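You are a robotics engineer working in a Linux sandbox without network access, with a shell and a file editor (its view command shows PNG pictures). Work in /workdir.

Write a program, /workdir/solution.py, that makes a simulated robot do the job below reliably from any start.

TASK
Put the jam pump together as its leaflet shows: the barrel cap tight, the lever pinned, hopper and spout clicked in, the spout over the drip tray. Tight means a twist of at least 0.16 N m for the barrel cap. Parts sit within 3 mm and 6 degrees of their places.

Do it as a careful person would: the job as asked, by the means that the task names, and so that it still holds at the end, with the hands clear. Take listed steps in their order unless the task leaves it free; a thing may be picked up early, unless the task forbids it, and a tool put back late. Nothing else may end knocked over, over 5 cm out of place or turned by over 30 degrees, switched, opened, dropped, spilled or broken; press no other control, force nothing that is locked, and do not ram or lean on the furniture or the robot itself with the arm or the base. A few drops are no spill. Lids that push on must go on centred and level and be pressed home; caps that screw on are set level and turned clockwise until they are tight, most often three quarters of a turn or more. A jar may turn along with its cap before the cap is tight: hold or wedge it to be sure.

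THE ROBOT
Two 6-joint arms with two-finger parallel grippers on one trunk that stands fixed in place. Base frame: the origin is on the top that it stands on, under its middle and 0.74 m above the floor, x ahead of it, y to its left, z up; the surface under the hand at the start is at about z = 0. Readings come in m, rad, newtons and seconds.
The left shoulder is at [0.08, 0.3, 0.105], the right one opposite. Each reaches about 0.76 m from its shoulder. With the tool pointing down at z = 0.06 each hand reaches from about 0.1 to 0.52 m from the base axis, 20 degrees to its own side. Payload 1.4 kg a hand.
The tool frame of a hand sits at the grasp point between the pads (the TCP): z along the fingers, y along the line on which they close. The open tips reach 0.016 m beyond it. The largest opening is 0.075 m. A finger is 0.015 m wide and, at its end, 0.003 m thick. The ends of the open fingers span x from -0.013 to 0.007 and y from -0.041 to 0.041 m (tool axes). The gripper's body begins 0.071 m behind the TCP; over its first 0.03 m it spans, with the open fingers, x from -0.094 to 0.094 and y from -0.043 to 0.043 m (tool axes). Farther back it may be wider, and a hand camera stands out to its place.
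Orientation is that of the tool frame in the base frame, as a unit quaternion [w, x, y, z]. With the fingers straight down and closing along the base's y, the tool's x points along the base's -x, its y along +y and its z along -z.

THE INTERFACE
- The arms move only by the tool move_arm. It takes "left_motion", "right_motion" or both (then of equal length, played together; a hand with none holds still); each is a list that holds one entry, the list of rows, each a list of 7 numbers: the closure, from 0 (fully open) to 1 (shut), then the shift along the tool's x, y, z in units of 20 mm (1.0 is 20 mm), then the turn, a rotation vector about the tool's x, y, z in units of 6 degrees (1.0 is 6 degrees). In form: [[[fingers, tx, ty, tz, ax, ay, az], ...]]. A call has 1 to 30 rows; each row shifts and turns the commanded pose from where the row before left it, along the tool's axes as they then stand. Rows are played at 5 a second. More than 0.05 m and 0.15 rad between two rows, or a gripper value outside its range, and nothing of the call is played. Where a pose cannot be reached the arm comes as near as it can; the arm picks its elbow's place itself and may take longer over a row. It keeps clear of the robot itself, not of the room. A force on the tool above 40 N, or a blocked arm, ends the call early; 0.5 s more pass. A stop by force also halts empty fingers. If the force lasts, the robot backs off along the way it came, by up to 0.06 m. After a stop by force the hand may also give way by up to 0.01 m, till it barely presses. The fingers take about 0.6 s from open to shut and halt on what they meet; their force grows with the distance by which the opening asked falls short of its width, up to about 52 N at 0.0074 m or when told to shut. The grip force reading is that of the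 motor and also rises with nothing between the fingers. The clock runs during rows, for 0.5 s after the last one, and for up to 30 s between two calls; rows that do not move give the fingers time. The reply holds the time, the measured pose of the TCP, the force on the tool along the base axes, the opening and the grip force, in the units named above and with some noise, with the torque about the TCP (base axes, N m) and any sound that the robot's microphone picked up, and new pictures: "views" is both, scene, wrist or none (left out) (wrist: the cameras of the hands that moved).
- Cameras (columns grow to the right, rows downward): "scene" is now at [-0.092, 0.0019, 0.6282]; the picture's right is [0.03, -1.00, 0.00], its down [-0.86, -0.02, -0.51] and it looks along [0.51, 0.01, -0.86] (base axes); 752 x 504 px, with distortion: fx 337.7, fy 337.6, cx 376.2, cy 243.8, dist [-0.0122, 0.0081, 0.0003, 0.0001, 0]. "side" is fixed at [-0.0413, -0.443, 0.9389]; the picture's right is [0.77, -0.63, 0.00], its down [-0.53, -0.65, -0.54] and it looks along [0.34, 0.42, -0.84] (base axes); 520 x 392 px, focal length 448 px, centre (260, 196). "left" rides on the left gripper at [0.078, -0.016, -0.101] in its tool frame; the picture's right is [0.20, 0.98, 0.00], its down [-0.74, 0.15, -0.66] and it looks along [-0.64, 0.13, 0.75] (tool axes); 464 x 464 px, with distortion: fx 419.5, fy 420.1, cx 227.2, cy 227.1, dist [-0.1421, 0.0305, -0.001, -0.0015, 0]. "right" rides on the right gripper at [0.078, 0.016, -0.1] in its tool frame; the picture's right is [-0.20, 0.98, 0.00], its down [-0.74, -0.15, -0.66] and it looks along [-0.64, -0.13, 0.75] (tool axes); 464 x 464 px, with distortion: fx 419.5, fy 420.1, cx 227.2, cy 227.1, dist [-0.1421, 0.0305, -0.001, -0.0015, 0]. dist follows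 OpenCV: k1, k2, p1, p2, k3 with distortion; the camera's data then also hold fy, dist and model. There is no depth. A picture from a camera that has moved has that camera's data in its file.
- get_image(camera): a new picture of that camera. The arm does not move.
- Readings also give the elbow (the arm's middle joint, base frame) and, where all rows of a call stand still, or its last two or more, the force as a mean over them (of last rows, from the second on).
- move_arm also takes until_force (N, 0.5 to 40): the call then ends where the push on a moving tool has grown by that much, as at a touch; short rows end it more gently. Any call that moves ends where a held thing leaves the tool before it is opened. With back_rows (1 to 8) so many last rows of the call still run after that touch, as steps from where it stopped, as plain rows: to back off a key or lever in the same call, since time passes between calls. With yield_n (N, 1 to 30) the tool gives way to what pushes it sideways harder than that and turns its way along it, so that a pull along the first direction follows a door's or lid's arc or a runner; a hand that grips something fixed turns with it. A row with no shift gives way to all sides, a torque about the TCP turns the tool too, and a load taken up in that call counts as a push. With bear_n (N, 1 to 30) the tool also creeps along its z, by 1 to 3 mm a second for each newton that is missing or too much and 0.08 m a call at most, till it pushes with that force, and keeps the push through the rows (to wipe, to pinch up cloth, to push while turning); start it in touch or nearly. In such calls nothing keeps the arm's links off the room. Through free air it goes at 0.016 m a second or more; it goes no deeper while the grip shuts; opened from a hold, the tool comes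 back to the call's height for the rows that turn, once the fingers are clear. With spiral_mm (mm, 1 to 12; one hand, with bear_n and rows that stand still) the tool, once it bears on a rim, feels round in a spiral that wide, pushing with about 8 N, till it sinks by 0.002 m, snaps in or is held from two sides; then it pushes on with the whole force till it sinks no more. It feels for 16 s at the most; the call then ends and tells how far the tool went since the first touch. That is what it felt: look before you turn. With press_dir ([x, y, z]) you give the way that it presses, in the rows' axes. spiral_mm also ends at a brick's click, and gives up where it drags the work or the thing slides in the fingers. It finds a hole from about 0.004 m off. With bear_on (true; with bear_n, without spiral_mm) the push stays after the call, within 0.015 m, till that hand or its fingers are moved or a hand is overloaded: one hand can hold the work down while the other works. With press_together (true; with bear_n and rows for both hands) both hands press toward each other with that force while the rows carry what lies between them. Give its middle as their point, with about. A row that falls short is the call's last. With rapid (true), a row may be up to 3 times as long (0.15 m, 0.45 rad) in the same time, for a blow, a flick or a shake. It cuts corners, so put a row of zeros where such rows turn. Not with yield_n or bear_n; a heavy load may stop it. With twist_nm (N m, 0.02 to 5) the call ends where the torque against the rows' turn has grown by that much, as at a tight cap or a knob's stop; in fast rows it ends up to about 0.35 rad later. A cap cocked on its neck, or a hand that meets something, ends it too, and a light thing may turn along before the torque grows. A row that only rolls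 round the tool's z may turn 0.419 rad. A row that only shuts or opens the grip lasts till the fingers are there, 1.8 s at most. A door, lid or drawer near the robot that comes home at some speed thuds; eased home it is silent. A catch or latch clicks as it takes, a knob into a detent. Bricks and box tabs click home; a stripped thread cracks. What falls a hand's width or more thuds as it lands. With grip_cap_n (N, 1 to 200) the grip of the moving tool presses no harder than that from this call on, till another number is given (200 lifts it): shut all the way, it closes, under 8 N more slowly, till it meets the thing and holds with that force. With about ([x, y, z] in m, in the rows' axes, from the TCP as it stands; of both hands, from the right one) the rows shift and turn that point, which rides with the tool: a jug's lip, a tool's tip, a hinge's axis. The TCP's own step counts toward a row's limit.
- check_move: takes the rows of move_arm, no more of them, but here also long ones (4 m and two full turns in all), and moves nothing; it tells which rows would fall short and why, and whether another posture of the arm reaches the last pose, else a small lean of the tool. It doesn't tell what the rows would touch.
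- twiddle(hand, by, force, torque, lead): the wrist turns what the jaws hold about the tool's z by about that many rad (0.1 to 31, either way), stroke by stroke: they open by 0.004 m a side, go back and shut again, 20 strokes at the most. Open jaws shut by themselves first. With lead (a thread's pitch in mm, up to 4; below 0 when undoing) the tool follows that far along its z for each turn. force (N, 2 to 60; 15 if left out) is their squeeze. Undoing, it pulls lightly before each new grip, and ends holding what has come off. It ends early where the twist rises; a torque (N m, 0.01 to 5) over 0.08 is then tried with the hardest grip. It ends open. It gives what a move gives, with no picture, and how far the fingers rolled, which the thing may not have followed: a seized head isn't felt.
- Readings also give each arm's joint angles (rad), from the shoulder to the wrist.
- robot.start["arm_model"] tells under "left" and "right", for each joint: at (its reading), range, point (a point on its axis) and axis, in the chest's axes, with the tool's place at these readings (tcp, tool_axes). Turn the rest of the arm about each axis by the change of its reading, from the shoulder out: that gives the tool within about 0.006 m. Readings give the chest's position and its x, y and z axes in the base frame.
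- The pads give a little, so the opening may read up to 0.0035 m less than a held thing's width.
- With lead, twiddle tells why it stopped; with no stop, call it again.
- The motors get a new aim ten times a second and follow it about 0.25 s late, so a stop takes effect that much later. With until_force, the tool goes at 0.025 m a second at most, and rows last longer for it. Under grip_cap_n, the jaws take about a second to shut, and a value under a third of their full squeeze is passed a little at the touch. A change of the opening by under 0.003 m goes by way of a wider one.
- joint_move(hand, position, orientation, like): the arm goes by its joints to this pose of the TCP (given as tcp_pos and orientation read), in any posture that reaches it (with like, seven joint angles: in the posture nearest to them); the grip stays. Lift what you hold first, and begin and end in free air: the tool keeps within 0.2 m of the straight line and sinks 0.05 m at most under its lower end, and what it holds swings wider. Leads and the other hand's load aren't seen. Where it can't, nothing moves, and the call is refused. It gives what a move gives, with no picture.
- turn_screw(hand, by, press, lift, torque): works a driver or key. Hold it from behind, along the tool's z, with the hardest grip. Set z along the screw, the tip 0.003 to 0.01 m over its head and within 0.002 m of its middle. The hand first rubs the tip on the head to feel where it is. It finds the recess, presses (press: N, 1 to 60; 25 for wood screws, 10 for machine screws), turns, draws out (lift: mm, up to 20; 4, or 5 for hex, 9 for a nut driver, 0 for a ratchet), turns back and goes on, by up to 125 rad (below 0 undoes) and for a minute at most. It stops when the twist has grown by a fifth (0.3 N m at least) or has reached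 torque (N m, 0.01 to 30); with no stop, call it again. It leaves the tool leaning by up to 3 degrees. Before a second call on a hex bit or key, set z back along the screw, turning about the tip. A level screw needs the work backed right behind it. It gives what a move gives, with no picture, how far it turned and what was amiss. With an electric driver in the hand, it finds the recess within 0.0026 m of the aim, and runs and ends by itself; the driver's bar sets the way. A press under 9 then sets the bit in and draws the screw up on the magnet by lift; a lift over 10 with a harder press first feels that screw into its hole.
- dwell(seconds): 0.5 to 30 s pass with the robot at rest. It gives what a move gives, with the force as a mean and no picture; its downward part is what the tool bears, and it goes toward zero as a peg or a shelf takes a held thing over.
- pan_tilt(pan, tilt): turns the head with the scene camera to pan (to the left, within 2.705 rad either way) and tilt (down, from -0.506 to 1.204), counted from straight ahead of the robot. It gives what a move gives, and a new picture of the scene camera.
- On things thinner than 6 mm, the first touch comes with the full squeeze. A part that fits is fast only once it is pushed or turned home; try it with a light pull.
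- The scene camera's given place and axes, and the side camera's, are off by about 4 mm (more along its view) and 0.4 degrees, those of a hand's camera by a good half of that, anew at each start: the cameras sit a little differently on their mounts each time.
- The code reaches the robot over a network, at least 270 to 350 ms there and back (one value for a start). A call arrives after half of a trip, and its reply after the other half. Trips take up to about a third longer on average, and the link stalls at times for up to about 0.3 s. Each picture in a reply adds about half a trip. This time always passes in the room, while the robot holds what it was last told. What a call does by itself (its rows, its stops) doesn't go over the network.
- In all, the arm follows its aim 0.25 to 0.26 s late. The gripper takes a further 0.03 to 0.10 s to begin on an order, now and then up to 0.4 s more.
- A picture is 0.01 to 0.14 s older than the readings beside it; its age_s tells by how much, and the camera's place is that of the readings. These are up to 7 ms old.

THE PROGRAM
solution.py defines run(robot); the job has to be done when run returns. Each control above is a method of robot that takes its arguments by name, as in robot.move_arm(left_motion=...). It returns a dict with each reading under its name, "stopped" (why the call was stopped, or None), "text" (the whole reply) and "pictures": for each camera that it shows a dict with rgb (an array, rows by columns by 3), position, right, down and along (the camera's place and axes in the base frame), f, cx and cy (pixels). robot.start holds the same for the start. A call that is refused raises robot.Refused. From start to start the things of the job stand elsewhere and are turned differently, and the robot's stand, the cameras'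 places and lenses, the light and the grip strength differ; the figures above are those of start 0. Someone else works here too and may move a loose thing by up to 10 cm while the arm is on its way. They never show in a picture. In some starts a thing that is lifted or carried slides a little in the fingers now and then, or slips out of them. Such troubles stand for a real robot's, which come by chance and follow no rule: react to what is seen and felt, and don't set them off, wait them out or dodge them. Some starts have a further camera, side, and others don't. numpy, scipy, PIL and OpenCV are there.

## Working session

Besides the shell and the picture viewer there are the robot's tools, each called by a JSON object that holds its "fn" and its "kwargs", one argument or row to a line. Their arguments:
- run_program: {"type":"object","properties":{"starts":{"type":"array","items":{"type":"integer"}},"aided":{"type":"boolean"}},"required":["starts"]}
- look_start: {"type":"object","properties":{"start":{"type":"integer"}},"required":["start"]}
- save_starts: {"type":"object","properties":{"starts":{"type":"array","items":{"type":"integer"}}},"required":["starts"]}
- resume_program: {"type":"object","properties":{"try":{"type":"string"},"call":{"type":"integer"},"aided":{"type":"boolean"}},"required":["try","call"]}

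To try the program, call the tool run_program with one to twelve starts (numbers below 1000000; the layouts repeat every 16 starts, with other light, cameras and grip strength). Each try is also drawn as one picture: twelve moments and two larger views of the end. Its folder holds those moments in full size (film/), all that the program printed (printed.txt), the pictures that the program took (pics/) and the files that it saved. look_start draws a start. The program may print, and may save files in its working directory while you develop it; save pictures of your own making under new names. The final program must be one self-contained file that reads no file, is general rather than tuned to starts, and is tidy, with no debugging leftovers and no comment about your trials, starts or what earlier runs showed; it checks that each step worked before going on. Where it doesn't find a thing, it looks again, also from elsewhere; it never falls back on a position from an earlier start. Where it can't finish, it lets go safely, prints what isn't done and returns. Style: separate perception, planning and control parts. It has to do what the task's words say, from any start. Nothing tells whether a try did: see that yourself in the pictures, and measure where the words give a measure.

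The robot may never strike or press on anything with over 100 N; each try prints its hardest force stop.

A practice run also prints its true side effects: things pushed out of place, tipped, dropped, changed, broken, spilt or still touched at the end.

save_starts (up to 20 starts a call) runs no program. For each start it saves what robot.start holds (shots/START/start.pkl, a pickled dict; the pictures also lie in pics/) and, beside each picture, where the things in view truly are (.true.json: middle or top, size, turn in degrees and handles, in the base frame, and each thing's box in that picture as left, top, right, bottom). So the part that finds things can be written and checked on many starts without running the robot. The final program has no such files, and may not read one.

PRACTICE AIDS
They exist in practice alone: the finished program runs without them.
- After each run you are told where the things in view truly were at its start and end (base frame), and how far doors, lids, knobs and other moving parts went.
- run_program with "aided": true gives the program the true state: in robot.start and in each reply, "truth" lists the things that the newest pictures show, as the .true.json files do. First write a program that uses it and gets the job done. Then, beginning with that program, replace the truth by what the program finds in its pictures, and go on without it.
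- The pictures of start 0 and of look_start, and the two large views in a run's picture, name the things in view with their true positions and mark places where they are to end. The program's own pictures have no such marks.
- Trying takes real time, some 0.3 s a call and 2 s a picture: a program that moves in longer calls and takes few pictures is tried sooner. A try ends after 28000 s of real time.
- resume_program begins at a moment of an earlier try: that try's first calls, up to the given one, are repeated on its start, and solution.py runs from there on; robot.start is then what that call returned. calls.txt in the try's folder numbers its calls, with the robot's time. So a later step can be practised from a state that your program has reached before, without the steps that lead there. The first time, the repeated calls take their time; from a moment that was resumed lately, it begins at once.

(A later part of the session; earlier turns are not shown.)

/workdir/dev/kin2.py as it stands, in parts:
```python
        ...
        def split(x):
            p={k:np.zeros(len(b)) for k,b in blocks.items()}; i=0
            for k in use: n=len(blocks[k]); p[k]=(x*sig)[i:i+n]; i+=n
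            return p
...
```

{"fn": "run_program", "kwargs": {
  "starts": [96,97,99,100,102,103,106,108,109,110,111,117],
  "aided": true
}}

```text
start 96: the program ran to its end; ended at 477 s after 181 calls; force stops 0; side effects: none; picture: runs/030_start96/film.png
truly, at the start (base frame, m): jam pump base middle [0.371, 0.003, 0.083], turned -85.0 degrees; drip tray middle [0.195, 0.117, 0.009], turned -170.0 degrees; valve ball middle [0.475, 0.181, 0.008], turned -167.0 degrees; valve cage middle [0.21, 0.344, 0.015], turned 125.0 degrees; pump piston middle [0.183, 0.005, 0.04], turned -113.0 degrees; pump lever middle [0.462, -0.309, 0.009], turned 100.0 degrees; hinge pin middle [0.274, -0.15, 0.01], turned -84.0 degrees; hopper lid middle [0.386, 0.327, 0.017], turned -109.0 degrees; barrel cap middle [0.253, -0.271, 0.009], turned 104.0 degrees; filling spout middle [0.123, 0.206, 0.021], turned -39.0 degrees; jam hopper middle [0.348, 0.186, 0.052], turned -81.0 degrees; sliding lid middle [0.364, 0.446, 0.014], turned -90.0 degrees; sliding lid middle [0.264, 0.446, 0.014], turned -90.0 degrees; sliding lid middle [0.364, 0.542, 0.014], turned -90.0 degrees; sliding lid middle [0.264, 0.542, 0.014], turned -90.0 degrees; leaflet middle [0.629, 0.02, 0.133], turned -90.0 degrees
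truly, at the end (base frame, m): jam pump base middle [0.371, 0.003, 0.083], turned -85.0 degrees; drip tray middle [0.195, 0.115, 0.009], turned -166.0 degrees; valve ball middle [0.475, 0.181, 0.008], turned -167.0 degrees; valve cage middle [0.21, 0.344, 0.015], turned 125.0 degrees; pump piston middle [0.183, 0.005, 0.04], turned -113.0 degrees; pump lever middle [0.462, -0.309, 0.009], turned 100.0 degrees; hinge pin middle [0.274, -0.15, 0.01], turned -84.0 degrees; hopper lid middle [0.386, 0.327, 0.017], turned -109.0 degrees; barrel cap middle [0.253, -0.271, 0.009], turned 104.0 degrees; filling spout middle [0.334, 0.014, 0.083], turned -84.0 degrees; jam hopper middle [0.348, 0.186, 0.052], turned -81.0 degrees; leaflet middle [0.629, 0.02, 0.133], turned -90.0 degrees; sliding lid middle [0.364, 0.446, 0.014], turned -90.0 degrees
Trying again: the spout slipped out of the right hand.
Trying again: the spout is not home.

start 97: the program ran to its end; ended at 328 s after 120 calls; force stops 0; side effects: none; picture: runs/030_start97/film.png
truly, at the start (base frame, m): jam pump base middle [0.319, 0.053, 0.083], turned -84.0 degrees; drip tray middle [0.127, -0.05, 0.009], turned 101.0 degrees; valve ball middle [0.075, 0.047, 0.008], turned 90.0 degrees; valve cage middle [0.216, 0.415, 0.015], turned 14.0 degrees; pump piston middle [0.306, -0.161, 0.04], turned -83.0 degrees; pump lever middle [0.319, -0.263, 0.009], turned 59.0 degrees; hinge pin middle [0.206, -0.184, 0.01], turned -100.0 degrees; hopper lid middle [0.363, 0.381, 0.017], turned 173.0 degrees; barrel cap middle [0.382, -0.162, 0.009], turned 166.0 degrees; filling spout middle [0.289, 0.268, 0.021], turned -2.0 degrees; jam hopper middle [0.381, 0.231, 0.052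], turned -96.0 degrees; sliding lid middle [0.314, 0.496, 0.014], turned -90.0 degrees; sliding lid middle [0.214, 0.496, 0.014], turned -90.0 degrees; leaflet middle [0.565, 0.015, 0.133], turned -87.0 degrees; sliding lid middle [0.314, 0.592, 0.014], turned -90.0 degrees; sliding lid middle [0.214, 0.592, 0.014], turned -90.0 degrees
truly, at the end (base frame, m): jam pump base middle [0.319, 0.053, 0.083], turned -84.0 degrees; drip tray middle [0.127, -0.05, 0.009], turned 101.0 degrees; valve ball middle [0.075, 0.047, 0.008], turned 90.0 degrees; valve cage middle [0.216, 0.415, 0.015], turned 14.0 degrees; pump piston middle [0.306, -0.161, 0.04], turned -83.0 degrees; pump lever middle [0.319, -0.263, 0.009], turned 59.0 degrees; hinge pin middle [0.206, -0.184, 0.01], turned -100.0 degrees; hopper lid middle [0.363, 0.381, 0.017], turned 173.0 degrees; barrel cap middle [0.382, -0.162, 0.009], turned 166.0 degrees; filling spout middle [0.282, 0.062, 0.083], turned -81.0 degrees; jam hopper middle [0.381, 0.231, 0.052], turned -96.0 degrees; leaflet middle [0.565, 0.015, 0.133], turned -87.0 degrees; sliding lid middle [0.314, 0.496, 0.014], turned -90.0 degrees
Trying again: the spout slipped out of the left hand.

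start 99: the program ran to its end; ended at 1086 s after 253 calls; force stops 0; side effects: none; picture: runs/030_start99/film.png
truly, at the start (base frame, m): jam pump base middle [0.366, 0.115, 0.083], turned -87.0 degrees; drip tray middle [0.105, 0.12, 0.009], turned 85.0 degrees; valve ball middle [0.188, 0.1, 0.008], turned 78.0 degrees; valve cage middle [0.227, 0.203, 0.015], turned 3.0 degrees; pump piston middle [0.181, -0.129, 0.04], turned -157.0 degrees; pump lever middle [0.428, -0.149, 0.009], turned -139.0 degrees; hinge pin middle [0.283, -0.064, 0.01], turned -86.0 degrees; hopper lid middle [0.368, 0.423, 0.017], turned 14.0 degrees; barrel cap middle [0.317, -0.246, 0.009], turned 104.0 degrees; filling spout middle [0.151, 0.292, 0.021], turned -35.0 degrees; jam hopper middle [0.433, 0.291, 0.052], turned 161.0 degrees; sliding lid middle [0.364, 0.546, 0.014], turned -90.0 degrees; leaflet middle [0.629, 0.12, 0.133], turned -90.0 degrees; sliding lid middle [0.264, 0.546, 0.014], turned -90.0 degrees; sliding lid middle [0.364, 0.642, 0.014], turned -90.0 degrees; sliding lid middle [0.264, 0.642, 0.014], turned -90.0 degrees
truly, at the end (base frame, m): jam pump base middle [0.366, 0.115, 0.083], turned -87.0 degrees; drip tray middle [0.105, 0.12, 0.009], turned 85.0 degrees; valve ball middle [0.188, 0.1, 0.008], turned 78.0 degrees; valve cage middle [0.227, 0.203, 0.015], turned 3.0 degrees; pump piston middle [0.181, -0.129, 0.04], turned -157.0 degrees; pump lever middle [0.428, -0.149, 0.009], turned -139.0 degrees; hinge pin middle [0.283, -0.064, 0.01], turned -86.0 degrees; hopper lid middle [0.368, 0.423, 0.017], turned 14.0 degrees; barrel cap middle [0.317, -0.246, 0.009], turned 104.0 degrees; filling spout middle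 [0.27, 0.166, 0.014], turned -110.0 degrees; jam hopper middle [0.433, 0.291, 0.052], turned 161.0 degrees
Trying again: the spout slipped out of the left hand.
Trying again: the spout is not where it was.
Trying again: the spout is not where it was.
Trying again: the spout is not where it was.
Trying again: there is no way to move the spout.
Trying again: there is no way to move the spout.
Trying again: there is no way to move the spout.
Trying again: there is no way to move the spout.
Stopped, because there is no way to move the spout. Not done: spout.

start 100: the program ran to its end; ended at 407 s after 139 calls; force stops 0; side effects: none; picture: runs/030_start100/film.png
truly, at the start (base frame, m): jam pump base middle [0.36, 0.02, 0.083], turned -90.0 degrees; drip tray middle [0.103, -0.054, 0.009], turned -92.0 degrees; valve ball middle [0.212, 0.084, 0.008], turned 40.0 degrees; valve cage middle [0.225, 0.342, 0.015], turned 75.0 degrees; pump piston middle [0.358, -0.135, 0.04], turned -102.0 degrees; pump lever middle [0.487, -0.081, 0.009], turned -1.0 degrees; hinge pin middle [0.195, -0.186, 0.01], turned -119.0 degrees; hopper lid middle [0.381, 0.331, 0.017], turned -164.0 degrees; barrel cap middle [0.38, -0.262, 0.009], turned 63.0 degrees; filling spout middle [0.15, 0.168, 0.021], turned 139.0 degrees; jam hopper middle [0.462, 0.187, 0.052], turned 171.0 degrees; sliding lid middle [0.364, 0.446, 0.014], turned -90.0 degrees; sliding lid middle [0.264, 0.446, 0.014], turned -90.0 degrees; sliding lid middle [0.364, 0.542, 0.014], turned -90.0 degrees; sliding lid middle [0.264, 0.542, 0.014], turned -90.0 degrees; leaflet middle [0.629, 0.02, 0.133], turned -90.0 degrees
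truly, at the end (base frame, m): jam pump base middle [0.36, 0.02, 0.083], turned -90.0 degrees; drip tray middle [0.103, -0.054, 0.009], turned -92.0 degrees; valve ball middle [0.212, 0.084, 0.008], turned 40.0 degrees; valve cage middle [0.225, 0.342, 0.015], turned 75.0 degrees; pump piston middle [0.358, -0.135, 0.04], turned -102.0 degrees; pump lever middle [0.487, -0.081, 0.009], turned -1.0 degrees; hinge pin middle [0.195, -0.186, 0.01], turned -119.0 degrees; hopper lid middle [0.381, 0.331, 0.017], turned -164.0 degrees; barrel cap middle [0.38, -0.262, 0.009], turned 63.0 degrees; filling spout middle [0.324, 0.034, 0.083], turned -91.0 degrees; jam hopper middle [0.462, 0.187, 0.052], turned 171.0 degrees; leaflet middle [0.629, 0.02, 0.133], turned -90.0 degrees; sliding lid middle [0.364, 0.446, 0.014], turned -90.0 degrees; sliding lid middle [0.264, 0.446, 0.014], turned -90.0 degrees
Trying again: the spout slipped out of the left hand.

start 102: the program ran to its end; ended at 1221 s after 291 calls; force stops 0; side effects: none; picture: runs/030_start102/film.png
truly, at the start (base frame, m): jam pump base middle [0.401, -0.093, 0.083], turned -80.0 degrees; drip tray middle [0.18, -0.162, 0.009], turned -137.0 degrees; valve ball middle [0.289, 0.204, 0.008], turned 51.0 degrees; valve cage middle [0.105, 0.128, 0.015], turned 84.0 degrees; pump piston middle [0.24, 0.047, 0.04], turned 71.0 degrees; pump lever middle [0.456, -0.363, 0.009], turned 12.0 degrees; hinge pin middle [0.25, -0.314, 0.01], turned -86.0 degrees; hopper lid middle [0.392, 0.221, 0.017], turned -98.0 degrees; barrel cap middle [0.281, -0.432, 0.009], turned -2.0 degrees; filling spout middle [0.144, 0.036, 0.021], turned -120.0 degrees; jam hopper middle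 [0.395, 0.095, 0.052], turned -94.0 degrees; sliding lid middle [0.364, 0.346, 0.014], turned -90.0 degrees; sliding lid middle [0.264, 0.346, 0.014], turned -90.0 degrees; sliding lid middle [0.364, 0.442, 0.014], turned -90.0 degrees; sliding lid middle [0.264, 0.442, 0.014], turned -90.0 degrees; leaflet middle [0.629, -0.08, 0.133], turned -90.0 degrees
truly, at the end (base frame, m): jam pump base middle [0.401, -0.093, 0.083], turned -80.0 degrees; drip tray middle [0.18, -0.162, 0.009], turned -137.0 degrees; valve ball middle [0.289, 0.204, 0.008], turned 51.0 degrees; valve cage middle [0.105, 0.128, 0.015], turned 84.0 degrees; pump piston middle [0.24, 0.047, 0.04], turned 71.0 degrees; pump lever middle [0.456, -0.363, 0.009], turned 12.0 degrees; hinge pin middle [0.25, -0.314, 0.01], turned -86.0 degrees; hopper lid middle [0.392, 0.221, 0.017], turned -98.0 degrees; barrel cap middle [0.281, -0.432, 0.009], turned -2.0 degrees; filling spout middle [0.294, 0.08, 0.009], turned -45.0 degrees; jam hopper middle [0.477, 0.106, 0.052], turned -95.0 degrees; sliding lid middle [0.364, 0.442, 0.014], turned -90.0 degrees; sliding lid middle [0.364, 0.346, 0.014], turned -90.0 degrees; sliding lid middle [0.264, 0.442, 0.014], turned -90.0 degrees; sliding lid middle [0.264, 0.346, 0.014], turned -90.0 degrees; frozen cocoa dough roll middle [0.245, 0.565, 0.024], turned 50.0 degrees
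Trying again: the spout slipped out of the right hand.
Trying again: the spout is not where it was.
Trying again: the spout is not where it was.
Trying again: the spout is not where it was.
Trying again: the spout is not where it was.

start 103: the program ran to its end; ended at 591 s after 195 calls; force stops 0; side effects: none; picture: runs/030_start103/film.png
truly, at the start (base frame, m): jam pump base middle [0.36, 0.02, 0.083], turned -90.0 degrees; drip tray middle [0.18, 0.039, 0.009], turned 103.0 degrees; valve ball middle [0.369, 0.309, 0.008], turned 92.0 degrees; valve cage middle [0.493, 0.105, 0.015], turned -10.0 degrees; pump piston middle [0.119, -0.096, 0.04], turned -150.0 degrees; pump lever middle [0.419, -0.23, 0.009], turned -154.0 degrees; hinge pin middle [0.31, -0.201, 0.01], turned -80.0 degrees; hopper lid middle [0.179, 0.279, 0.017], turned -99.0 degrees; barrel cap middle [0.17, -0.219, 0.009], turned -39.0 degrees; filling spout middle [0.494, 0.225, 0.021], turned 173.0 degrees; jam hopper middle [0.415, 0.197, 0.052], turned -88.0 degrees; sliding lid middle [0.364, 0.446, 0.014], turned -90.0 degrees; sliding lid middle [0.264, 0.446, 0.014], turned -90.0 degrees; sliding lid middle [0.264, 0.542, 0.014], turned -90.0 degrees; leaflet middle [0.628, 0.042, 0.133], turned -90.0 degrees; frozen cocoa dough roll middle [0.245, 0.665, 0.024], turned 50.0 degrees
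truly, at the end (base frame, m): jam pump base middle [0.36, 0.02, 0.083], turned -90.0 degrees; drip tray middle [0.18, 0.039, 0.009], turned 103.0 degrees; valve ball middle [0.369, 0.309, 0.008], turned 92.0 degrees; valve cage middle [0.493, 0.105, 0.015], turned -10.0 degrees; pump piston middle [0.119, -0.096, 0.04], turned -150.0 degrees; pump lever middle [0.419, -0.23, 0.009], turned -154.0 degrees; hinge pin middle [0.31, -0.201, 0.01], turned -80.0 degrees; hopper lid middle [0.179, 0.279, 0.017], turned -99.0 degrees; barrel cap middle [0.17, -0.219, 0.009], turned -39.0 degrees; filling spout middle [0.324, 0.035, 0.083], turned -92.0 degrees; jam hopper middle [0.429, 0.275, 0.052], turned -115.0 degrees; leaflet middle [0.628, 0.042, 0.133], turned -90.0 degrees; sliding lid middle [0.364, 0.446, 0.014], turned -90.0 degrees; sliding lid middle [0.264, 0.446, 0.014], turned -90.0 degrees
Trying again: the hopper is not where it was.
Trying again: the spout slipped out of the left hand.

start 106: the program ran to its end; ended at 389 s after 135 calls; force stops 0; side effects: none; picture: runs/030_start106/film.png
truly, at the start (base frame, m): jam pump base middle [0.356, 0.008, 0.083], turned -86.0 degrees; drip tray middle [0.143, 0.054, 0.009], turned -124.0 degrees; valve ball middle [0.426, 0.283, 0.008], turned 128.0 degrees; valve cage middle [0.177, 0.315, 0.015], turned -62.0 degrees; pump piston middle [0.44, -0.136, 0.04], turned -145.0 degrees; pump lever middle [0.492, -0.274, 0.009], turned 14.0 degrees; hinge pin middle [0.352, -0.19, 0.01], turned -84.0 degrees; hopper lid middle [0.331, 0.322, 0.017], turned -96.0 degrees; barrel cap middle [0.19, -0.097, 0.009], turned 35.0 degrees; filling spout middle [0.192, 0.226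, 0.021], turned 169.0 degrees; jam hopper middle [0.403, 0.18, 0.052], turned -88.0 degrees; sliding lid middle [0.364, 0.446, 0.014], turned -90.0 degrees; sliding lid middle [0.264, 0.446, 0.014], turned -90.0 degrees; sliding lid middle [0.264, 0.542, 0.014], turned -90.0 degrees; leaflet middle [0.588, 0.039, 0.133], turned -87.0 degrees; frozen cocoa dough roll middle [0.245, 0.665, 0.024], turned 50.0 degrees
truly, at the end (base frame, m): jam pump base middle [0.356, 0.008, 0.083], turned -86.0 degrees; drip tray middle [0.143, 0.054, 0.009], turned -124.0 degrees; valve ball middle [0.426, 0.283, 0.008], turned 128.0 degrees; valve cage middle [0.177, 0.315, 0.015], turned -62.0 degrees; pump piston middle [0.44, -0.136, 0.04], turned -145.0 degrees; pump lever middle [0.492, -0.274, 0.009], turned 14.0 degrees; hinge pin middle [0.352, -0.19, 0.01], turned -84.0 degrees; hopper lid middle [0.331, 0.322, 0.017], turned -96.0 degrees; barrel cap middle [0.19, -0.097, 0.009], turned 35.0 degrees; filling spout middle [0.319, 0.018, 0.083], turned -84.0 degrees; jam hopper middle [0.403, 0.18, 0.052], turned -88.0 degrees; leaflet middle [0.588, 0.039, 0.133], turned -87.0 degrees
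Trying again: the spout slipped out of the left hand.

start 108: the program ran to its end; ended at 457 s after 187 calls; force stops 0; side effects: none; picture: runs/030_start108/film.png
truly, at the start (base frame, m): jam pump base middle [0.383, 0.041, 0.083], turned -88.0 degrees; drip tray middle [0.214, -0.028, 0.009], turned 168.0 degrees; valve ball middle [0.172, 0.2, 0.008], turned -152.0 degrees; valve cage middle [0.172, 0.418, 0.015], turned 3.0 degrees; pump piston middle [0.244, 0.116, 0.04], turned -162.0 degrees; pump lever middle [0.104, -0.113, 0.009], turned 168.0 degrees; hinge pin middle [0.336, -0.208, 0.01], turned -108.0 degrees; hopper lid middle [0.402, 0.375, 0.017], turned 166.0 degrees; barrel cap middle [0.409, -0.12, 0.009], turned 61.0 degrees; filling spout middle [0.283, 0.375, 0.021], turned 107.0 degrees; jam hopper middle [0.362, 0.215, 0.052], turned -100.0 degrees; sliding lid middle [0.264, 0.496, 0.014], turned -90.0 degrees; leaflet middle [0.627, 0.105, 0.133], turned -91.0 degrees; sliding lid middle [0.364, 0.592, 0.014], turned -90.0 degrees; sliding lid middle [0.264, 0.592, 0.014], turned -90.0 degrees
truly, at the end (base frame, m): jam pump base middle [0.383, 0.041, 0.083], turned -88.0 degrees; drip tray middle [0.214, -0.028, 0.009], turned 168.0 degrees; valve ball middle [0.172, 0.2, 0.008], turned -152.0 degrees; valve cage middle [0.172, 0.418, 0.015], turned 3.0 degrees; pump piston middle [0.244, 0.116, 0.04], turned -162.0 degrees; pump lever middle [0.104, -0.113, 0.009], turned 168.0 degrees; hinge pin middle [0.336, -0.208, 0.01], turned -108.0 degrees; hopper lid middle [0.402, 0.377, 0.017], turned 165.0 degrees; barrel cap middle [0.409, -0.12, 0.009], turned 61.0 degrees; filling spout middle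 [0.347, 0.054, 0.083], turned -89.0 degrees; jam hopper middle [0.362, 0.215, 0.052], turned -100.0 degrees; leaflet middle [0.627, 0.105, 0.133], turned -91.0 degrees
Trying again: the spout slipped out of the left hand.
Trying again: the spout is not home.

start 109: the program ran to its end; ended at 539 s after 195 calls; force stops 0; side effects: none; picture: runs/030_start109/film.png
truly, at the start (base frame, m): jam pump base middle [0.25, 0.161, 0.083], turned -94.0 degrees; drip tray middle [-0.046, 0.234, 0.009], turned -16.0 degrees; valve ball middle [0.281, 0.426, 0.008], turned 5.0 degrees; valve cage middle [0.098, 0.46, 0.015], turned 5.0 degrees; pump piston middle [0.33, -0.019, 0.04], turned 151.0 degrees; pump lever middle [-0.084, 0.069, 0.009], turned -9.0 degrees; hinge pin middle [0.092, 0.086, 0.01], turned -67.0 degrees; hopper lid middle [0.374, 0.486, 0.017], turned -46.0 degrees; barrel cap middle [0.243, -0.046, 0.009], turned -133.0 degrees; filling spout middle [-0.045, 0.483, 0.021], turned 1.0 degrees; jam hopper middle [0.225, 0.332, 0.052], turned -93.0 degrees; sliding lid middle [0.214, 0.596, 0.014], turned -90.0 degrees; sliding lid middle [0.214, 0.692, 0.014], turned -90.0 degrees; sliding lid middle [0.114, 0.596, 0.014], turned -90.0 degrees; sliding lid middle [0.114, 0.692, 0.014], turned -90.0 degrees; frozen cocoa dough roll middle [0.095, 0.815, 0.024], turned 50.0 degrees
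truly, at the end (base frame, m): jam pump base middle [0.25, 0.161, 0.083], turned -94.0 degrees; drip tray middle [-0.046, 0.234, 0.009], turned -16.0 degrees; valve ball middle [0.281, 0.426, 0.008], turned 5.0 degrees; valve cage middle [0.098, 0.46, 0.015], turned 5.0 degrees; pump piston middle [0.33, -0.019, 0.04], turned 151.0 degrees; pump lever middle [-0.084, 0.069, 0.009], turned -9.0 degrees; hinge pin middle [0.092, 0.086, 0.01], turned -67.0 degrees; hopper lid middle [0.374, 0.486, 0.017], turned -46.0 degrees; barrel cap middle [0.243, -0.046, 0.009], turned -133.0 degrees; filling spout middle [0.215, 0.177, 0.083], turned -93.0 degrees; jam hopper middle [0.225, 0.332, 0.052], turned -93.0 degrees; leaflet middle [0.483, 0.172, 0.133], turned -91.0 degrees; sliding lid middle [0.214, 0.597, 0.014], turned -89.0 degrees
Trying again: the spout slipped out of the left hand.

start 110: the program ran to its end; ended at 402 s after 139 calls; force stops 0; side effects: none; picture: runs/030_start110/film.png
truly, at the start (base frame, m): jam pump base middle [0.351, 0.024, 0.083], turned -83.0 degrees; drip tray middle [0.138, -0.083, 0.009], turned -66.0 degrees; valve ball middle [0.349, 0.389, 0.008], turned 81.0 degrees; valve cage middle [0.536, 0.297, 0.015], turned 19.0 degrees; pump piston middle [0.363, -0.127, 0.04], turned 170.0 degrees; pump lever middle [0.489, 0.007, 0.009], turned -180.0 degrees; hinge pin middle [0.331, -0.217, 0.01], turned -75.0 degrees; hopper lid middle [0.127, 0.119, 0.017], turned 115.0 degrees; barrel cap middle [0.424, -0.301, 0.009], turned 53.0 degrees; filling spout middle [0.232, 0.256, 0.021], turned -73.0 degrees; jam hopper middle [0.393, 0.219, 0.052], turned 179.0 degrees; sliding lid middle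 [0.364, 0.446, 0.014], turned -90.0 degrees; sliding lid middle [0.264, 0.446, 0.014], turned -90.0 degrees; sliding lid middle [0.364, 0.542, 0.014], turned -90.0 degrees; sliding lid middle [0.264, 0.542, 0.014], turned -90.0 degrees; leaflet middle [0.614, 0.009, 0.133], turned -90.0 degrees
truly, at the end (base frame, m): jam pump base middle [0.351, 0.024, 0.083], turned -83.0 degrees; drip tray middle [0.138, -0.083, 0.009], turned -66.0 degrees; valve ball middle [0.349, 0.389, 0.008], turned 81.0 degrees; valve cage middle [0.536, 0.297, 0.015], turned 19.0 degrees; pump piston middle [0.363, -0.127, 0.04], turned 170.0 degrees; pump lever middle [0.489, 0.007, 0.009], turned -180.0 degrees; hinge pin middle [0.331, -0.217, 0.01], turned -75.0 degrees; hopper lid middle [0.127, 0.119, 0.017], turned 115.0 degrees; barrel cap middle [0.424, -0.301, 0.009], turned 53.0 degrees; filling spout middle [0.313, 0.035, 0.083], turned -86.0 degrees; jam hopper middle [0.393, 0.219, 0.052], turned 179.0 degrees; leaflet middle [0.614, 0.009, 0.133], turned -90.0 degrees; sliding lid middle [0.364, 0.446, 0.014], turned -90.0 degrees; sliding lid middle [0.264, 0.446, 0.014], turned -90.0 degrees
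Trying again: the spout slipped out of the left hand.

start 111: the program ran to its end; ended at 414 s after 128 calls; force stops 0; side effects: none; picture: runs/030_start111/film.png
truly, at the start (base frame, m): jam pump base middle [0.376, -0.38, 0.083], turned -86.0 degrees; drip tray middle [0.347, -0.566, 0.009], turned -80.0 degrees; valve ball middle [0.176, -0.052, 0.008], turned 128.0 degrees; valve cage middle [0.408, -0.094, 0.015], turned 61.0 degrees; pump piston middle [0.133, -0.542, 0.04], turned -79.0 degrees; pump lever middle [0.471, -0.608, 0.009], turned 21.0 degrees; hinge pin middle [0.134, -0.454, 0.01], turned -87.0 degrees; hopper lid middle [0.299, -0.089, 0.017], turned -86.0 degrees; barrel cap middle [0.212, -0.7, 0.009], turned -83.0 degrees; filling spout middle [0.15, -0.22, 0.021], turned 109.0 degrees; jam hopper middle [0.4, -0.21, 0.052], turned -90.0 degrees; tin carrier middle [0.419, 0.37, 0.032], turned -90.0 degrees; locking bar middle [0.505, 0.37, 0.009], turned -90.0 degrees; frozen cocoa dough roll middle [0.245, 0.265, 0.024], turned 50.0 degrees; frozen cocoa dough roll middle [0.245, 0.335, 0.024], turned -20.0 degrees; sliding lid middle [0.364, 0.142, 0.014], turned -90.0 degrees
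truly, at the end (base frame, m): jam pump base middle [0.376, -0.38, 0.083], turned -86.0 degrees; drip tray middle [0.347, -0.566, 0.009], turned -80.0 degrees; valve ball middle [0.176, -0.052, 0.008], turned 128.0 degrees; valve cage middle [0.408, -0.094, 0.015], turned 61.0 degrees; pump piston middle [0.133, -0.542, 0.04], turned -79.0 degrees; pump lever middle [0.471, -0.608, 0.009], turned 21.0 degrees; hinge pin middle [0.134, -0.454, 0.01], turned -87.0 degrees; hopper lid middle [0.299, -0.089, 0.017], turned -86.0 degrees; barrel cap middle [0.212, -0.7, 0.009], turned -83.0 degrees; filling spout middle [0.339, -0.368, 0.083], turned -88.0 degrees; jam hopper middle [0.4, -0.21, 0.052], turned -90.0 degrees; leaflet middle [0.629, -0.38, 0.133], turned -90.0 degrees; sliding lid middle [0.364, 0.046, 0.014], turned -90.0 degrees; frozen cocoa dough roll middle [0.245, 0.265, 0.024], turned 50.0 degrees; frozen cocoa dough roll middle [0.245, 0.335, 0.024], turned -20.0 degrees; frozen plain dough roll middle [0.245, 0.405, 0.024], turned 120.0 degrees
Trying again: the spout slipped out of the right hand.

start 117: the program ran to its end; ended at 754 s after 192 calls; force stops 0; side effects: none; picture: runs/030_start117/film.png
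truly, at the start (base frame, m): jam pump base middle [0.391, -0.074, 0.083], turned -99.0 degrees; drip tray middle [0.194, -0.133, 0.009], turned -123.0 degrees; valve ball middle [0.18, 0.213, 0.008], turned -154.0 degrees; valve cage middle [0.432, 0.319, 0.015], turned 171.0 degrees; pump piston middle [0.16, -0.033, 0.04], turned 21.0 degrees; pump lever middle [0.455, -0.319, 0.009], turned 13.0 degrees; hinge pin middle [0.253, -0.252, 0.01], turned -128.0 degrees; hopper lid middle [0.179, 0.114, 0.017], turned 113.0 degrees; barrel cap middle [0.373, -0.298, 0.009], turned 170.0 degrees; filling spout middle [0.528, 0.196, 0.021], turned 70.0 degrees; jam hopper middle [0.399, 0.155, 0.052], turned 93.0 degrees; sliding lid middle [0.364, 0.346, 0.014], turned -90.0 degrees; sliding lid middle [0.264, 0.346, 0.014], turned -90.0 degrees; sliding lid middle [0.364, 0.442, 0.014], turned -90.0 degrees; sliding lid middle [0.264, 0.442, 0.014], turned -90.0 degrees; leaflet middle [0.622, -0.095, 0.133], turned -90.0 degrees
truly, at the end (base frame, m): jam pump base middle [0.391, -0.074, 0.083], turned -99.0 degrees; drip tray middle [0.194, -0.133, 0.009], turned -123.0 degrees; valve ball middle [0.18, 0.213, 0.008], turned -154.0 degrees; valve cage middle [0.432, 0.319, 0.015], turned 171.0 degrees; pump piston middle [0.16, -0.033, 0.04], turned 21.0 degrees; pump lever middle [0.455, -0.319, 0.009], turned 13.0 degrees; hinge pin middle [0.253, -0.252, 0.01], turned -128.0 degrees; hopper lid middle [0.179, 0.114, 0.017], turned 113.0 degrees; barrel cap middle [0.373, -0.298, 0.009], turned 170.0 degrees; filling spout middle [0.369, 0.009, 0.048], turned -32.0 degrees; jam hopper middle [0.399, 0.155, 0.052], turned 93.0 degrees; sliding lid middle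 [0.264, 0.346, 0.014], turned -90.0 degrees; sliding lid middle [0.364, 0.346, 0.014], turned -90.0 degrees
Trying again: the spout slipped out of the left hand.
Trying again: the spout is not where it was.
Trying again: there is no way to move the spout.
Trying again: there is no way to move the spout.
Trying again: there is no way to move the spout.
Trying again: there is no way to move the spout.
Trying again: there is no way to move the spout.
Trying again: there is no way to move the spout.
Stopped, because there is no way to move the spout. Not done: spout.
```

```bash
cd /workdir; for s in 102 99; do echo == $s; grep "STEP\|MOVE\|TROUBLE\|STUDY\|YES\|shut\|TEXT\|DROP\|BAD" runs/030_start$s/log.txt | awk '$1>60' | grep -v "fit . [bltcph][a-z]* \|sight [bltcph]" | cut -c1-170 | head -48; done; for s in 96 97 100 103 106 108 109 110 111; do echo -n "$s: "; grep "MOVE\|shut\|TROUBLE" runs/030_start$s/log.txt | awk '/MOVE/{printf "%s%s%s ", $4,substr($5,1,1),(/PINCH/?"P":/MEET/?"M":"")} /shut/{printf "w%s ",$4} /TROUBLE/{printf "! "}'; echo; done
```

```text
== 102
  63     shut w 20.7 F 45.8 True
  66   INJECTED DROP spout at [391.  -81.8 148.6] over base [-11.4  15.  148.5]
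  67 TROUBLE the spout slipped out of the right hand
 110      fit l spout BAD sup 0.32 n 175 sur 0.8 d [ 1.4 -0.2  1.2] [-1.  -1.7  0.6] vs truth [  41.4 -174.2   73.6]
 110      fit l spout BAD sup 0.45 n 191 sur 5.1 d [ 5.1 14.5  8.5] [  3.8  13.  -10.6] vs truth [  41.4 -174.2   73.6]
 114      fit l spout BAD sup 0.38 n 205 sur 5.7 d [  6.8 -13.1  16.8] [ 6.3 -4.1 -9.4] vs truth [  41.5 -174.1   73.7]
 114      fit l spout BAD sup 0.27 n 173 sur 0.8 d [-1.  -3.6 -1.1] [ 0.8 -1.9  0.3] vs truth [  41.5 -174.1   73.7]
 118      fit r spout BAD sup 0.41 n 164 sur 3.0 d [-3.4 -6.6 -7.9] [ 8.3 -9.7 -7.6] vs truth [  41.5 -174.1   73.7]
 118      fit r spout BAD sup 0.46 n 193 sur 5.8 d [-26.9  -0.4 -16.8] [  1.  -16.  -10.5] vs truth [  41.5 -174.1   73.7]
 118 TROUBLE the spout is not where it was
 158      fit l spout BAD sup 0.42 n 163 sur 4.1 d [-7.2  5.3 -5.2] [-5.1 -7.  -3.5] vs truth [  41.6 -174.1   73.8]
 158      fit l spout BAD sup 0.46 n 166 sur 5.2 d [ -2.   14.8 -14.8] [ 1.4 -7.4  4.8] vs truth [  41.6 -174.1   73.8]
 161      fit r spout BAD sup 0.49 n 151 sur 4.6 d [ -6.4  -7.6 -16.6] [3.6 0.2 4.5] vs truth [  41.6 -174.1   73.8]
 161      fit r spout BAD sup 0.52 n 149 sur 4.0 d [ -2.8 -12.3 -13.8] [ 7.2 -3.9  9.5] vs truth [  41.6 -174.1   73.8]
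 164   MOVE spout 0.13 right ('18/60/-2', array([-5.3,  0. , 35.3])) False  0.3s
 169      fit r spout BAD sup 0.37 n 67 sur 3.4 d [-2.8 -6.  -1.3] [-1.8  1.1 -1.7] vs truth [  53.5 -176.2   44.8]
 169 TROUBLE the spout is not where it was
 209      fit r spout BAD sup 0.40 n 185 sur 3.6 d [ 3.1 -5.3  2.2] [ 0.3 11.2  3.5] vs truth [  41.7 -174.1   73.8]
 209      fit r spout BAD sup 0.55 n 182 sur 4.4 d [6.9 0.6 8.8] [-9.2 16.4  6.4] vs truth [  41.7 -174.1   73.8]
 212      fit l spout BAD sup 0.48 n 136 sur 5.1 d [ -5.1   7.4 -17.6] [-8.   3.8 -8.7] vs truth [  41.7 -174.1   73.8]
 212      fit l spout BAD sup 0.43 n 125 sur 4.9 d [  0.2   2.1 -24.9] [ 5.1 -4.8  5.6] vs truth [  41.7 -174.1   73.8]
 215      fit r spout BAD sup 0.43 n 183 sur 5.9 d [-17.3  -5.6 -18.2] [  6.  -20.7  -6.2] vs truth [  41.6 -174.1   73.8]
 215      fit r spout BAD sup 0.53 n 191 sur 5.9 d [-20.7 -10.2 -20.4] [  8.7 -17.9 -11.9] vs truth [  41.6 -174.1   73.8]
 215 TROUBLE the spout is not where it was
 251      fit l spout BAD sup 0.25 n 172 sur 0.7 d [-0.3 -1.2  1.6] [ 0.1 -0.3 -1.4] vs truth [  41.6 -174.1   73.8]
 251      fit l spout BAD sup 0.42 n 173 sur 3.7 d [ -6.9  -2.  -10.2] [ -2.7 -11.3  -4.1] vs truth [  41.6 -174.1   73.8]
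 254      fit l spout BAD sup 0.52 n 168 sur 0.5 d [-0.  -1.1 -1.7] [-0.1 -0.2  0. ] vs truth [  44.4 -166.3   61.3]
 257      fit r spout BAD sup 0.46 n 109 sur 5.7 d [ -6.   -7.3 -16.9] [5.2 0.1 3.7] vs truth [  44.4 -166.3   61.3]
 257      fit r spout BAD sup 0.45 n 137 sur 4.6 d [ -7.4  -9.  -16.8] [4.5 1.9 6.2] vs truth [  44.4 -166.3   61.3]
 257 TROUBLE the spout is not where it was
== 99
  65     shut w 20.7 F 46.8 True
  68   INJECTED DROP spout at [352.  143.  140.9] over base [ -9.7  27.8 140.8]
  69 TROUBLE the spout slipped out of the left hand
 111      fit r spout BAD sup 0.31 n 199 sur 4.8 d [ 3.1 -4.9 10.8] [ 0.4  7.9 -7.3] vs truth [ 58.  -41.4  68.6]
 111      fit r spout BAD sup 0.23 n 171 sur 0.5 d [1.3 0.6 1.2] [ 0.9 -1.5 -0.1] vs truth [ 58.  -41.4  68.6]
 114      fit r spout BAD sup 0.54 n 138 sur 5.7 d [ -5.6  -5.9 -21.9] [ 3.2  4.7 -7.8] vs truth [ 58.  -41.4  68.6]
 114      fit r spout BAD sup 0.54 n 148 sur 4.9 d [-10.4 -13.9 -16.6] [ 1.2 12.1 -2.4] vs truth [ 58.  -41.4  68.6]
 117      fit l spout BAD sup 0.50 n 179 sur 3.4 d [-11.8   5.  -11.6] [-2.  -5.2 -0.4] vs truth [ 58.  -41.4  68.7]
 117      fit l spout BAD sup 0.51 n 162 sur 4.9 d [-10.6  12.5 -21.3] [-14.1  -3.7  -4.1] vs truth [ 58.  -41.4  68.7]
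 117 TROUBLE the spout is not where it was
 155      fit r spout BAD sup 0.38 n 168 sur 4.8 d [ -0.5  -6.2 -12.8] [2.9 0.1 3.8] vs truth [ 58.  -41.4  68.7]
 155      fit r spout BAD sup 0.48 n 133 sur 6.1 d [ -1.2 -12.  -22.9] [-3.8 -0.3  2.4] vs truth [ 58.  -41.4  68.7]
 159      fit l spout BAD sup 0.47 n 158 sur 3.5 d [ -0.2   7.2 -11.8] [-0.1 -1.8 -6.8] vs truth [ 58.  -41.4  68.7]
 159      fit l spout BAD sup 0.52 n 132 sur 4.9 d [  2.3   8.8 -21.4] [ 1.3 -9.7 -9.4] vs truth [ 58.  -41.4  68.7]
 161      fit l spout BAD sup 0.44 n 136 sur 5.3 d [ 7.1 19.6  3. ] [-14.6  19.4  -0.8] vs truth [ 58.  -41.4  68.7]
 161      fit l spout BAD sup 0.51 n 160 sur 4.7 d [ 7.  19.5  3.1] [-15.4  18.4  -5.5] vs truth [ 58.  -41.4  68.7]
 161 TROUBLE the spout is not where it was
 198      fit l spout BAD sup 0.42 n 178 sur 4.3 d [-7.   7.5 -5.8] [-4.9 -6.   1.8] vs truth [ 58.  -41.3  68.8]
 198      fit l spout BAD sup 0.44 n 175 sur 4.0 d [-8.3  8.5 -8.8] [-7.2 -9.3  1. ] vs truth [ 58.  -41.3  68.8]
 201      fit r spout BAD sup 0.45 n 164 sur 5.1 d [ -3.9 -13.9 -15.1] [ 6.6 -3.4 -3. ] vs truth [ 58.  -41.3  68.8]
 201      fit r spout BAD sup 0.46 n 157 sur 4.5 d [ -6.4 -19.9  -5.5] [13.5 -3.5  0.8] vs truth [ 58.  -41.3  68.8]
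 204      fit l spout BAD sup 0.49 n 156 sur 0.4 d [ 0.2 -0.4 -0.5] [ 0.6 -0.7  1.3] vs truth [ 53.5 -35.7  48.6]
 204 TROUBLE the spout is not where it was
 240      fit r spout BAD sup 0.26 n 172 sur 1.0 d [0.8 0.3 2.2] [ 1.1 -2.1  0.6] vs truth [ 58.  -41.3  68.8]
 240      fit r spout BAD sup 0.36 n 201 sur 4.9 d [ 4.4  2.  13.7] [  8.8  13.5 -11.8] vs truth [ 58.  -41.3  68.8]
 243      fit l spout BAD sup 0.43 n 163 sur 4.9 d [  0.6  10.2 -15.4] [-7.6 -4.3 -9. ] vs truth [ 58.  -41.3  68.8]
 243      fit l spout BAD sup 0.55 n 144 sur 4.4 d [  6.1   8.3 -19. ] [-5.2 -9.8 -1.4] vs truth [ 58.  -41.3  68.8]
 247      fit r spout BAD sup 0.67 n 91 sur 5.5 d [ 10.7  -5.7 -21.6] [  9.8 -14.2 -10.3] vs truth [ 58.  -41.3  68.8]
 247   MOVE spout -0.32 left ('8/60/-4', array([-5.1, -1.4, 35.3])) False  0.2s
 247 TROUBLE there is no way to move the spout
 248   MOVE spout -0.32 left ('8/60/-4', array([-5.1, -1.4, 35.3])) False  0.3s
 248 TROUBLE there is no way to move the spout
 249   MOVE spout -0.32 left ('8/60/-4', array([-5.1, -1.4, 35.3])) False  0.2s
 249 TROUBLE there is no way to move the spout
 250   MOVE spout -0.32 left ('8/60/-4', array([-5.1, -1.4, 35.3])) False  0.2s
 250 TROUBLE there is no way to move the spout
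 251   MOVE spout -0.32 left ('8/60/-4', array([-5.1, -1.4, 35.3])) False  0.3s
 251 TROUBLE there is no way to move the spout
96: 0.52r w20.7 ! 0.76rP w5.4 0.82lM w20.7 0.71l ! 1.50r w20.7 
97: 0.77l w20.5 ! 1.25rP w5.3 1.16lM w20.5 1.31l 
100: 1.46l w20.6 ! 1.20lP w12.8 1.21rM w20.6 1.49r 
103: 1.71l ! 0.53l w20.5 ! 1.02lP w12.7 1.01rM w20.5 1.44r 
106: 1.45l w20.6 ! 1.14lP w12.7 1.07rM w20.6 1.47r 
108: 0.93l w20.7 ! 0.74lP w12.8 0.79rM w20.7 1.49r ! 1.50l w20.7 
109: 1.51l w20.8 ! 0.51lP w13.0 0.44rM w20.8 1.51r 1.48l w20.8 
110: 0.71l w20.6 ! 0.49lP w5.3 0.51rM w20.9 0.78r 
111: 0.51r w20.8 ! 0.88lP w13.0 0.53rM w20.5 0.85r 
```

```bash
cd /workdir && ./py - <<'E'
import cv2,glob,numpy as np
rows=[]
for s in (102,99,117):
    fs=sorted(glob.glob(f'runs/030_start{s}/pics/*_left.png')+glob.glob(f'runs/030_start{s}/pics/*_right.png'))[-12:][::3]
    ims=[cv2.rotate(cv2.imread(f),cv2.ROTATE_180) for f in fs]
    for f,i in zip(fs,ims): cv2.putText(i,str(s)+' '+f.split('/')[-1][:5],(5,455),0,1,(0,255,0),2)
    rows.append(np.hstack(ims))
cv2.imwrite('tmp/a.png',cv2.resize(np.vstack(rows),None,fx=.65,fy=.65))
E
```

```text
(no output)
```

View /workdir/tmp/a.png

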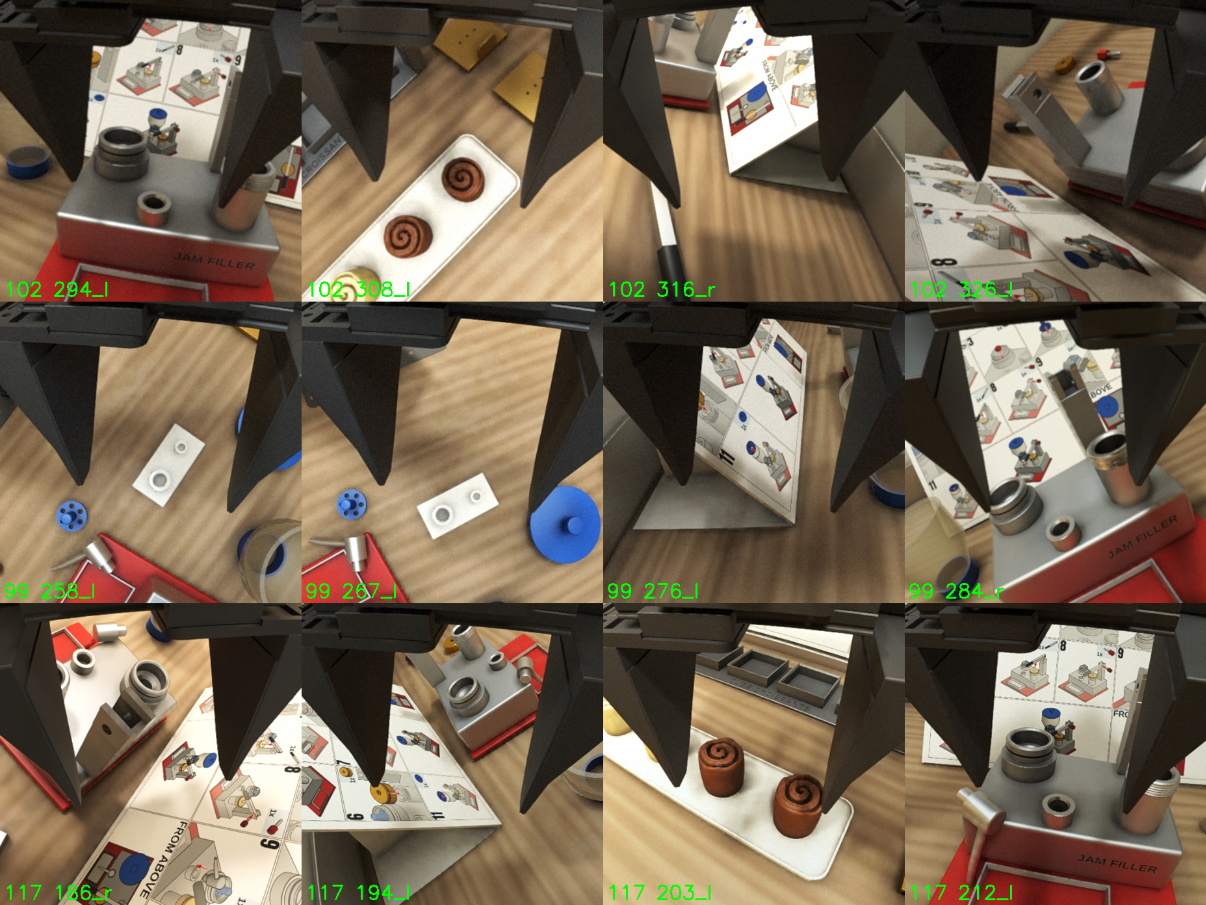

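```bash
cd /workdir && for s in 102 99; do echo == $s; grep "sight spout\|focus\|LOSE" runs/030_start$s/log.txt | awk '$1>66 && $1<160' | cut -c1-110 | head -42; done; cat dev/scans.py; ls runs/030_start102/scan_* | wc -l
```

```text
== 102
  68   LOSE spout {'name': 'filling spout', 'centre': [0.294, 0.08, 0.009], 'size': [0.022, 0.073, 0.041], 'ya
  71    sight spout 0.96 no  far err 480 tilt 71/90 yaw -144
  72    sight spout 1.08 no  far err 479 tilt 67/90 yaw -145
  73   focus [264.2 557.6  12.2]
  76   focus [291.4 643.    9.1]
  79   focus [555.8 -46.5   8. ]
  81   focus [ 505.8 -196.5    8. ]
  85   focus [ 555.8 -121.5    8. ]
  88   focus [ 555.8 -171.5    8. ]
  93   focus [555.8   3.5   8. ]
  96   focus [280.8  53.5   8. ]
 100    sight spout 0.75 no  close err 7 tilt 80/90 yaw -88
 100   focus [336.8  44.6   3.5]
 103    sight spout 0.86 no  close err 11 tilt 94/90 yaw -89
 103   focus [302.3  77.3   2.2]
 106    sight spout 0.97 no  close err 5 tilt 89/90 yaw -91
 118   LOSE spout {'name': 'filling spout', 'centre': [0.294, 0.08, 0.009], 'size': [0.022, 0.073, 0.041], 'ya
 122    sight spout 1.02 no  far err 559 tilt 89/90 yaw -161
 123   focus [290.  638.8   7.8]
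 125   focus [264.6 559.4  11.7]
 127   focus [ 230.8 -171.5    8. ]
 130   focus [ 555.8 -221.5    8. ]
 133   focus [555.8  53.5   8. ]
 136   focus [555.8 -96.5   8. ]
 138   focus [555.8 -46.5   8. ]
 141   focus [  55.8 -546.5    8. ]
 146   focus [ 55.8 503.5   8. ]
 151   focus [ 555.8 -171.5    8. ]
 155    sight spout 0.62 no  close err 456 tilt 0/90 yaw -26
== 99
  70   LOSE spout {'name': 'filling spout', 'centre': [0.27, 0.166, 0.014], 'size': [0.022, 0.073, 0.041], 'ya
  73    sight spout 1.08 no  far err 591 tilt 73/90 yaw -75
  75   focus [259.4 756.7  10.5]
  79    sight spout 0.61 no  close err 591 tilt 90/90 yaw -26
  79   focus [198.9 753.1   6.7]
  81    sight spout 0.71 no  close err 671 tilt 89/90 yaw -66
  81   focus [219.4 834.7   5.7]
  84   focus [496.3 141.5   8. ]
  87   focus [246.3 191.5   8. ]
  91   focus [496.3  41.5   8. ]
  95   focus [571.3 116.5   8. ]
  97   focus [571.3 191.5   8. ]
 100   focus [571.3  41.5   8. ]
 103   focus [219.4 834.7   5.7]
 117   LOSE spout {'name': 'filling spout', 'centre': [0.27, 0.166, 0.014], 'size': [0.022, 0.073, 0.041], 'ya
 120    sight spout 1.03 no  far err 592 tilt 73/90 yaw -74
 122    sight spout 0.91 no  far err 87 tilt 78/90 yaw 109
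 122   focus [260.6 757.6  10.2]
 124   focus [279.5 252.3   7.9]
 126    sight spout 0.70 no  close err 88 tilt 80/90 yaw 108
 126   focus [280.7 252.8   7.9]
 128    sight spout 0.67 no  close err 87 tilt 74/90 yaw 109
 128   focus [281.4 252.   10.3]
 130    sight spout 0.67 no  close err 103 tilt 88/90 yaw 115
 130   focus [260.6 757.6  10.2]
 133   focus [571.3 241.5   8. ]
 135   focus [571.3  -8.5   8. ]
 138   focus [ 46.3 541.5   8. ]
 142   focus [571.3 116.5   8. ]
 146   focus [-28.7 741.5   8. ]
import sys,glob; sys.path.insert(0,'/workdir')
from dev.data import *
def scans(pat='tmp/rp/*'):
    for f in sorted(glob.glob('/workdir/'+pat+'/scan_*.pkl')):
        d=pickle.load(open(f,'rb')); p=Picture(d['data'],d['cam']); p.blocked=np.unpackbits(d['blocked'])[:p.height*p.width].reshape(p.height,p.width)>0
        d['tag']=f.split('/')[-2][-2:]+':%d'%d['n']; d['p']=p; yield d
def solids(d,but=()):
    return [(STAND,pose())]+[(SHAPES[n],F) for n,F in d['things'].items() if n not in but]+[(SURROUNDINGS,d['things']['leaflet'])]
def search(d,but=()): return Search(d['p'],d['camera'],d['area'],solids(d,but))
def shown(d,but=()):
    S=search(d,but); im=d['p'].rgb.copy(); im[~S.open_table]=im[~S.open_table]//2+(60,0,60)
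    return label(np.ascontiguousarray(im),d['tag'])
72
```

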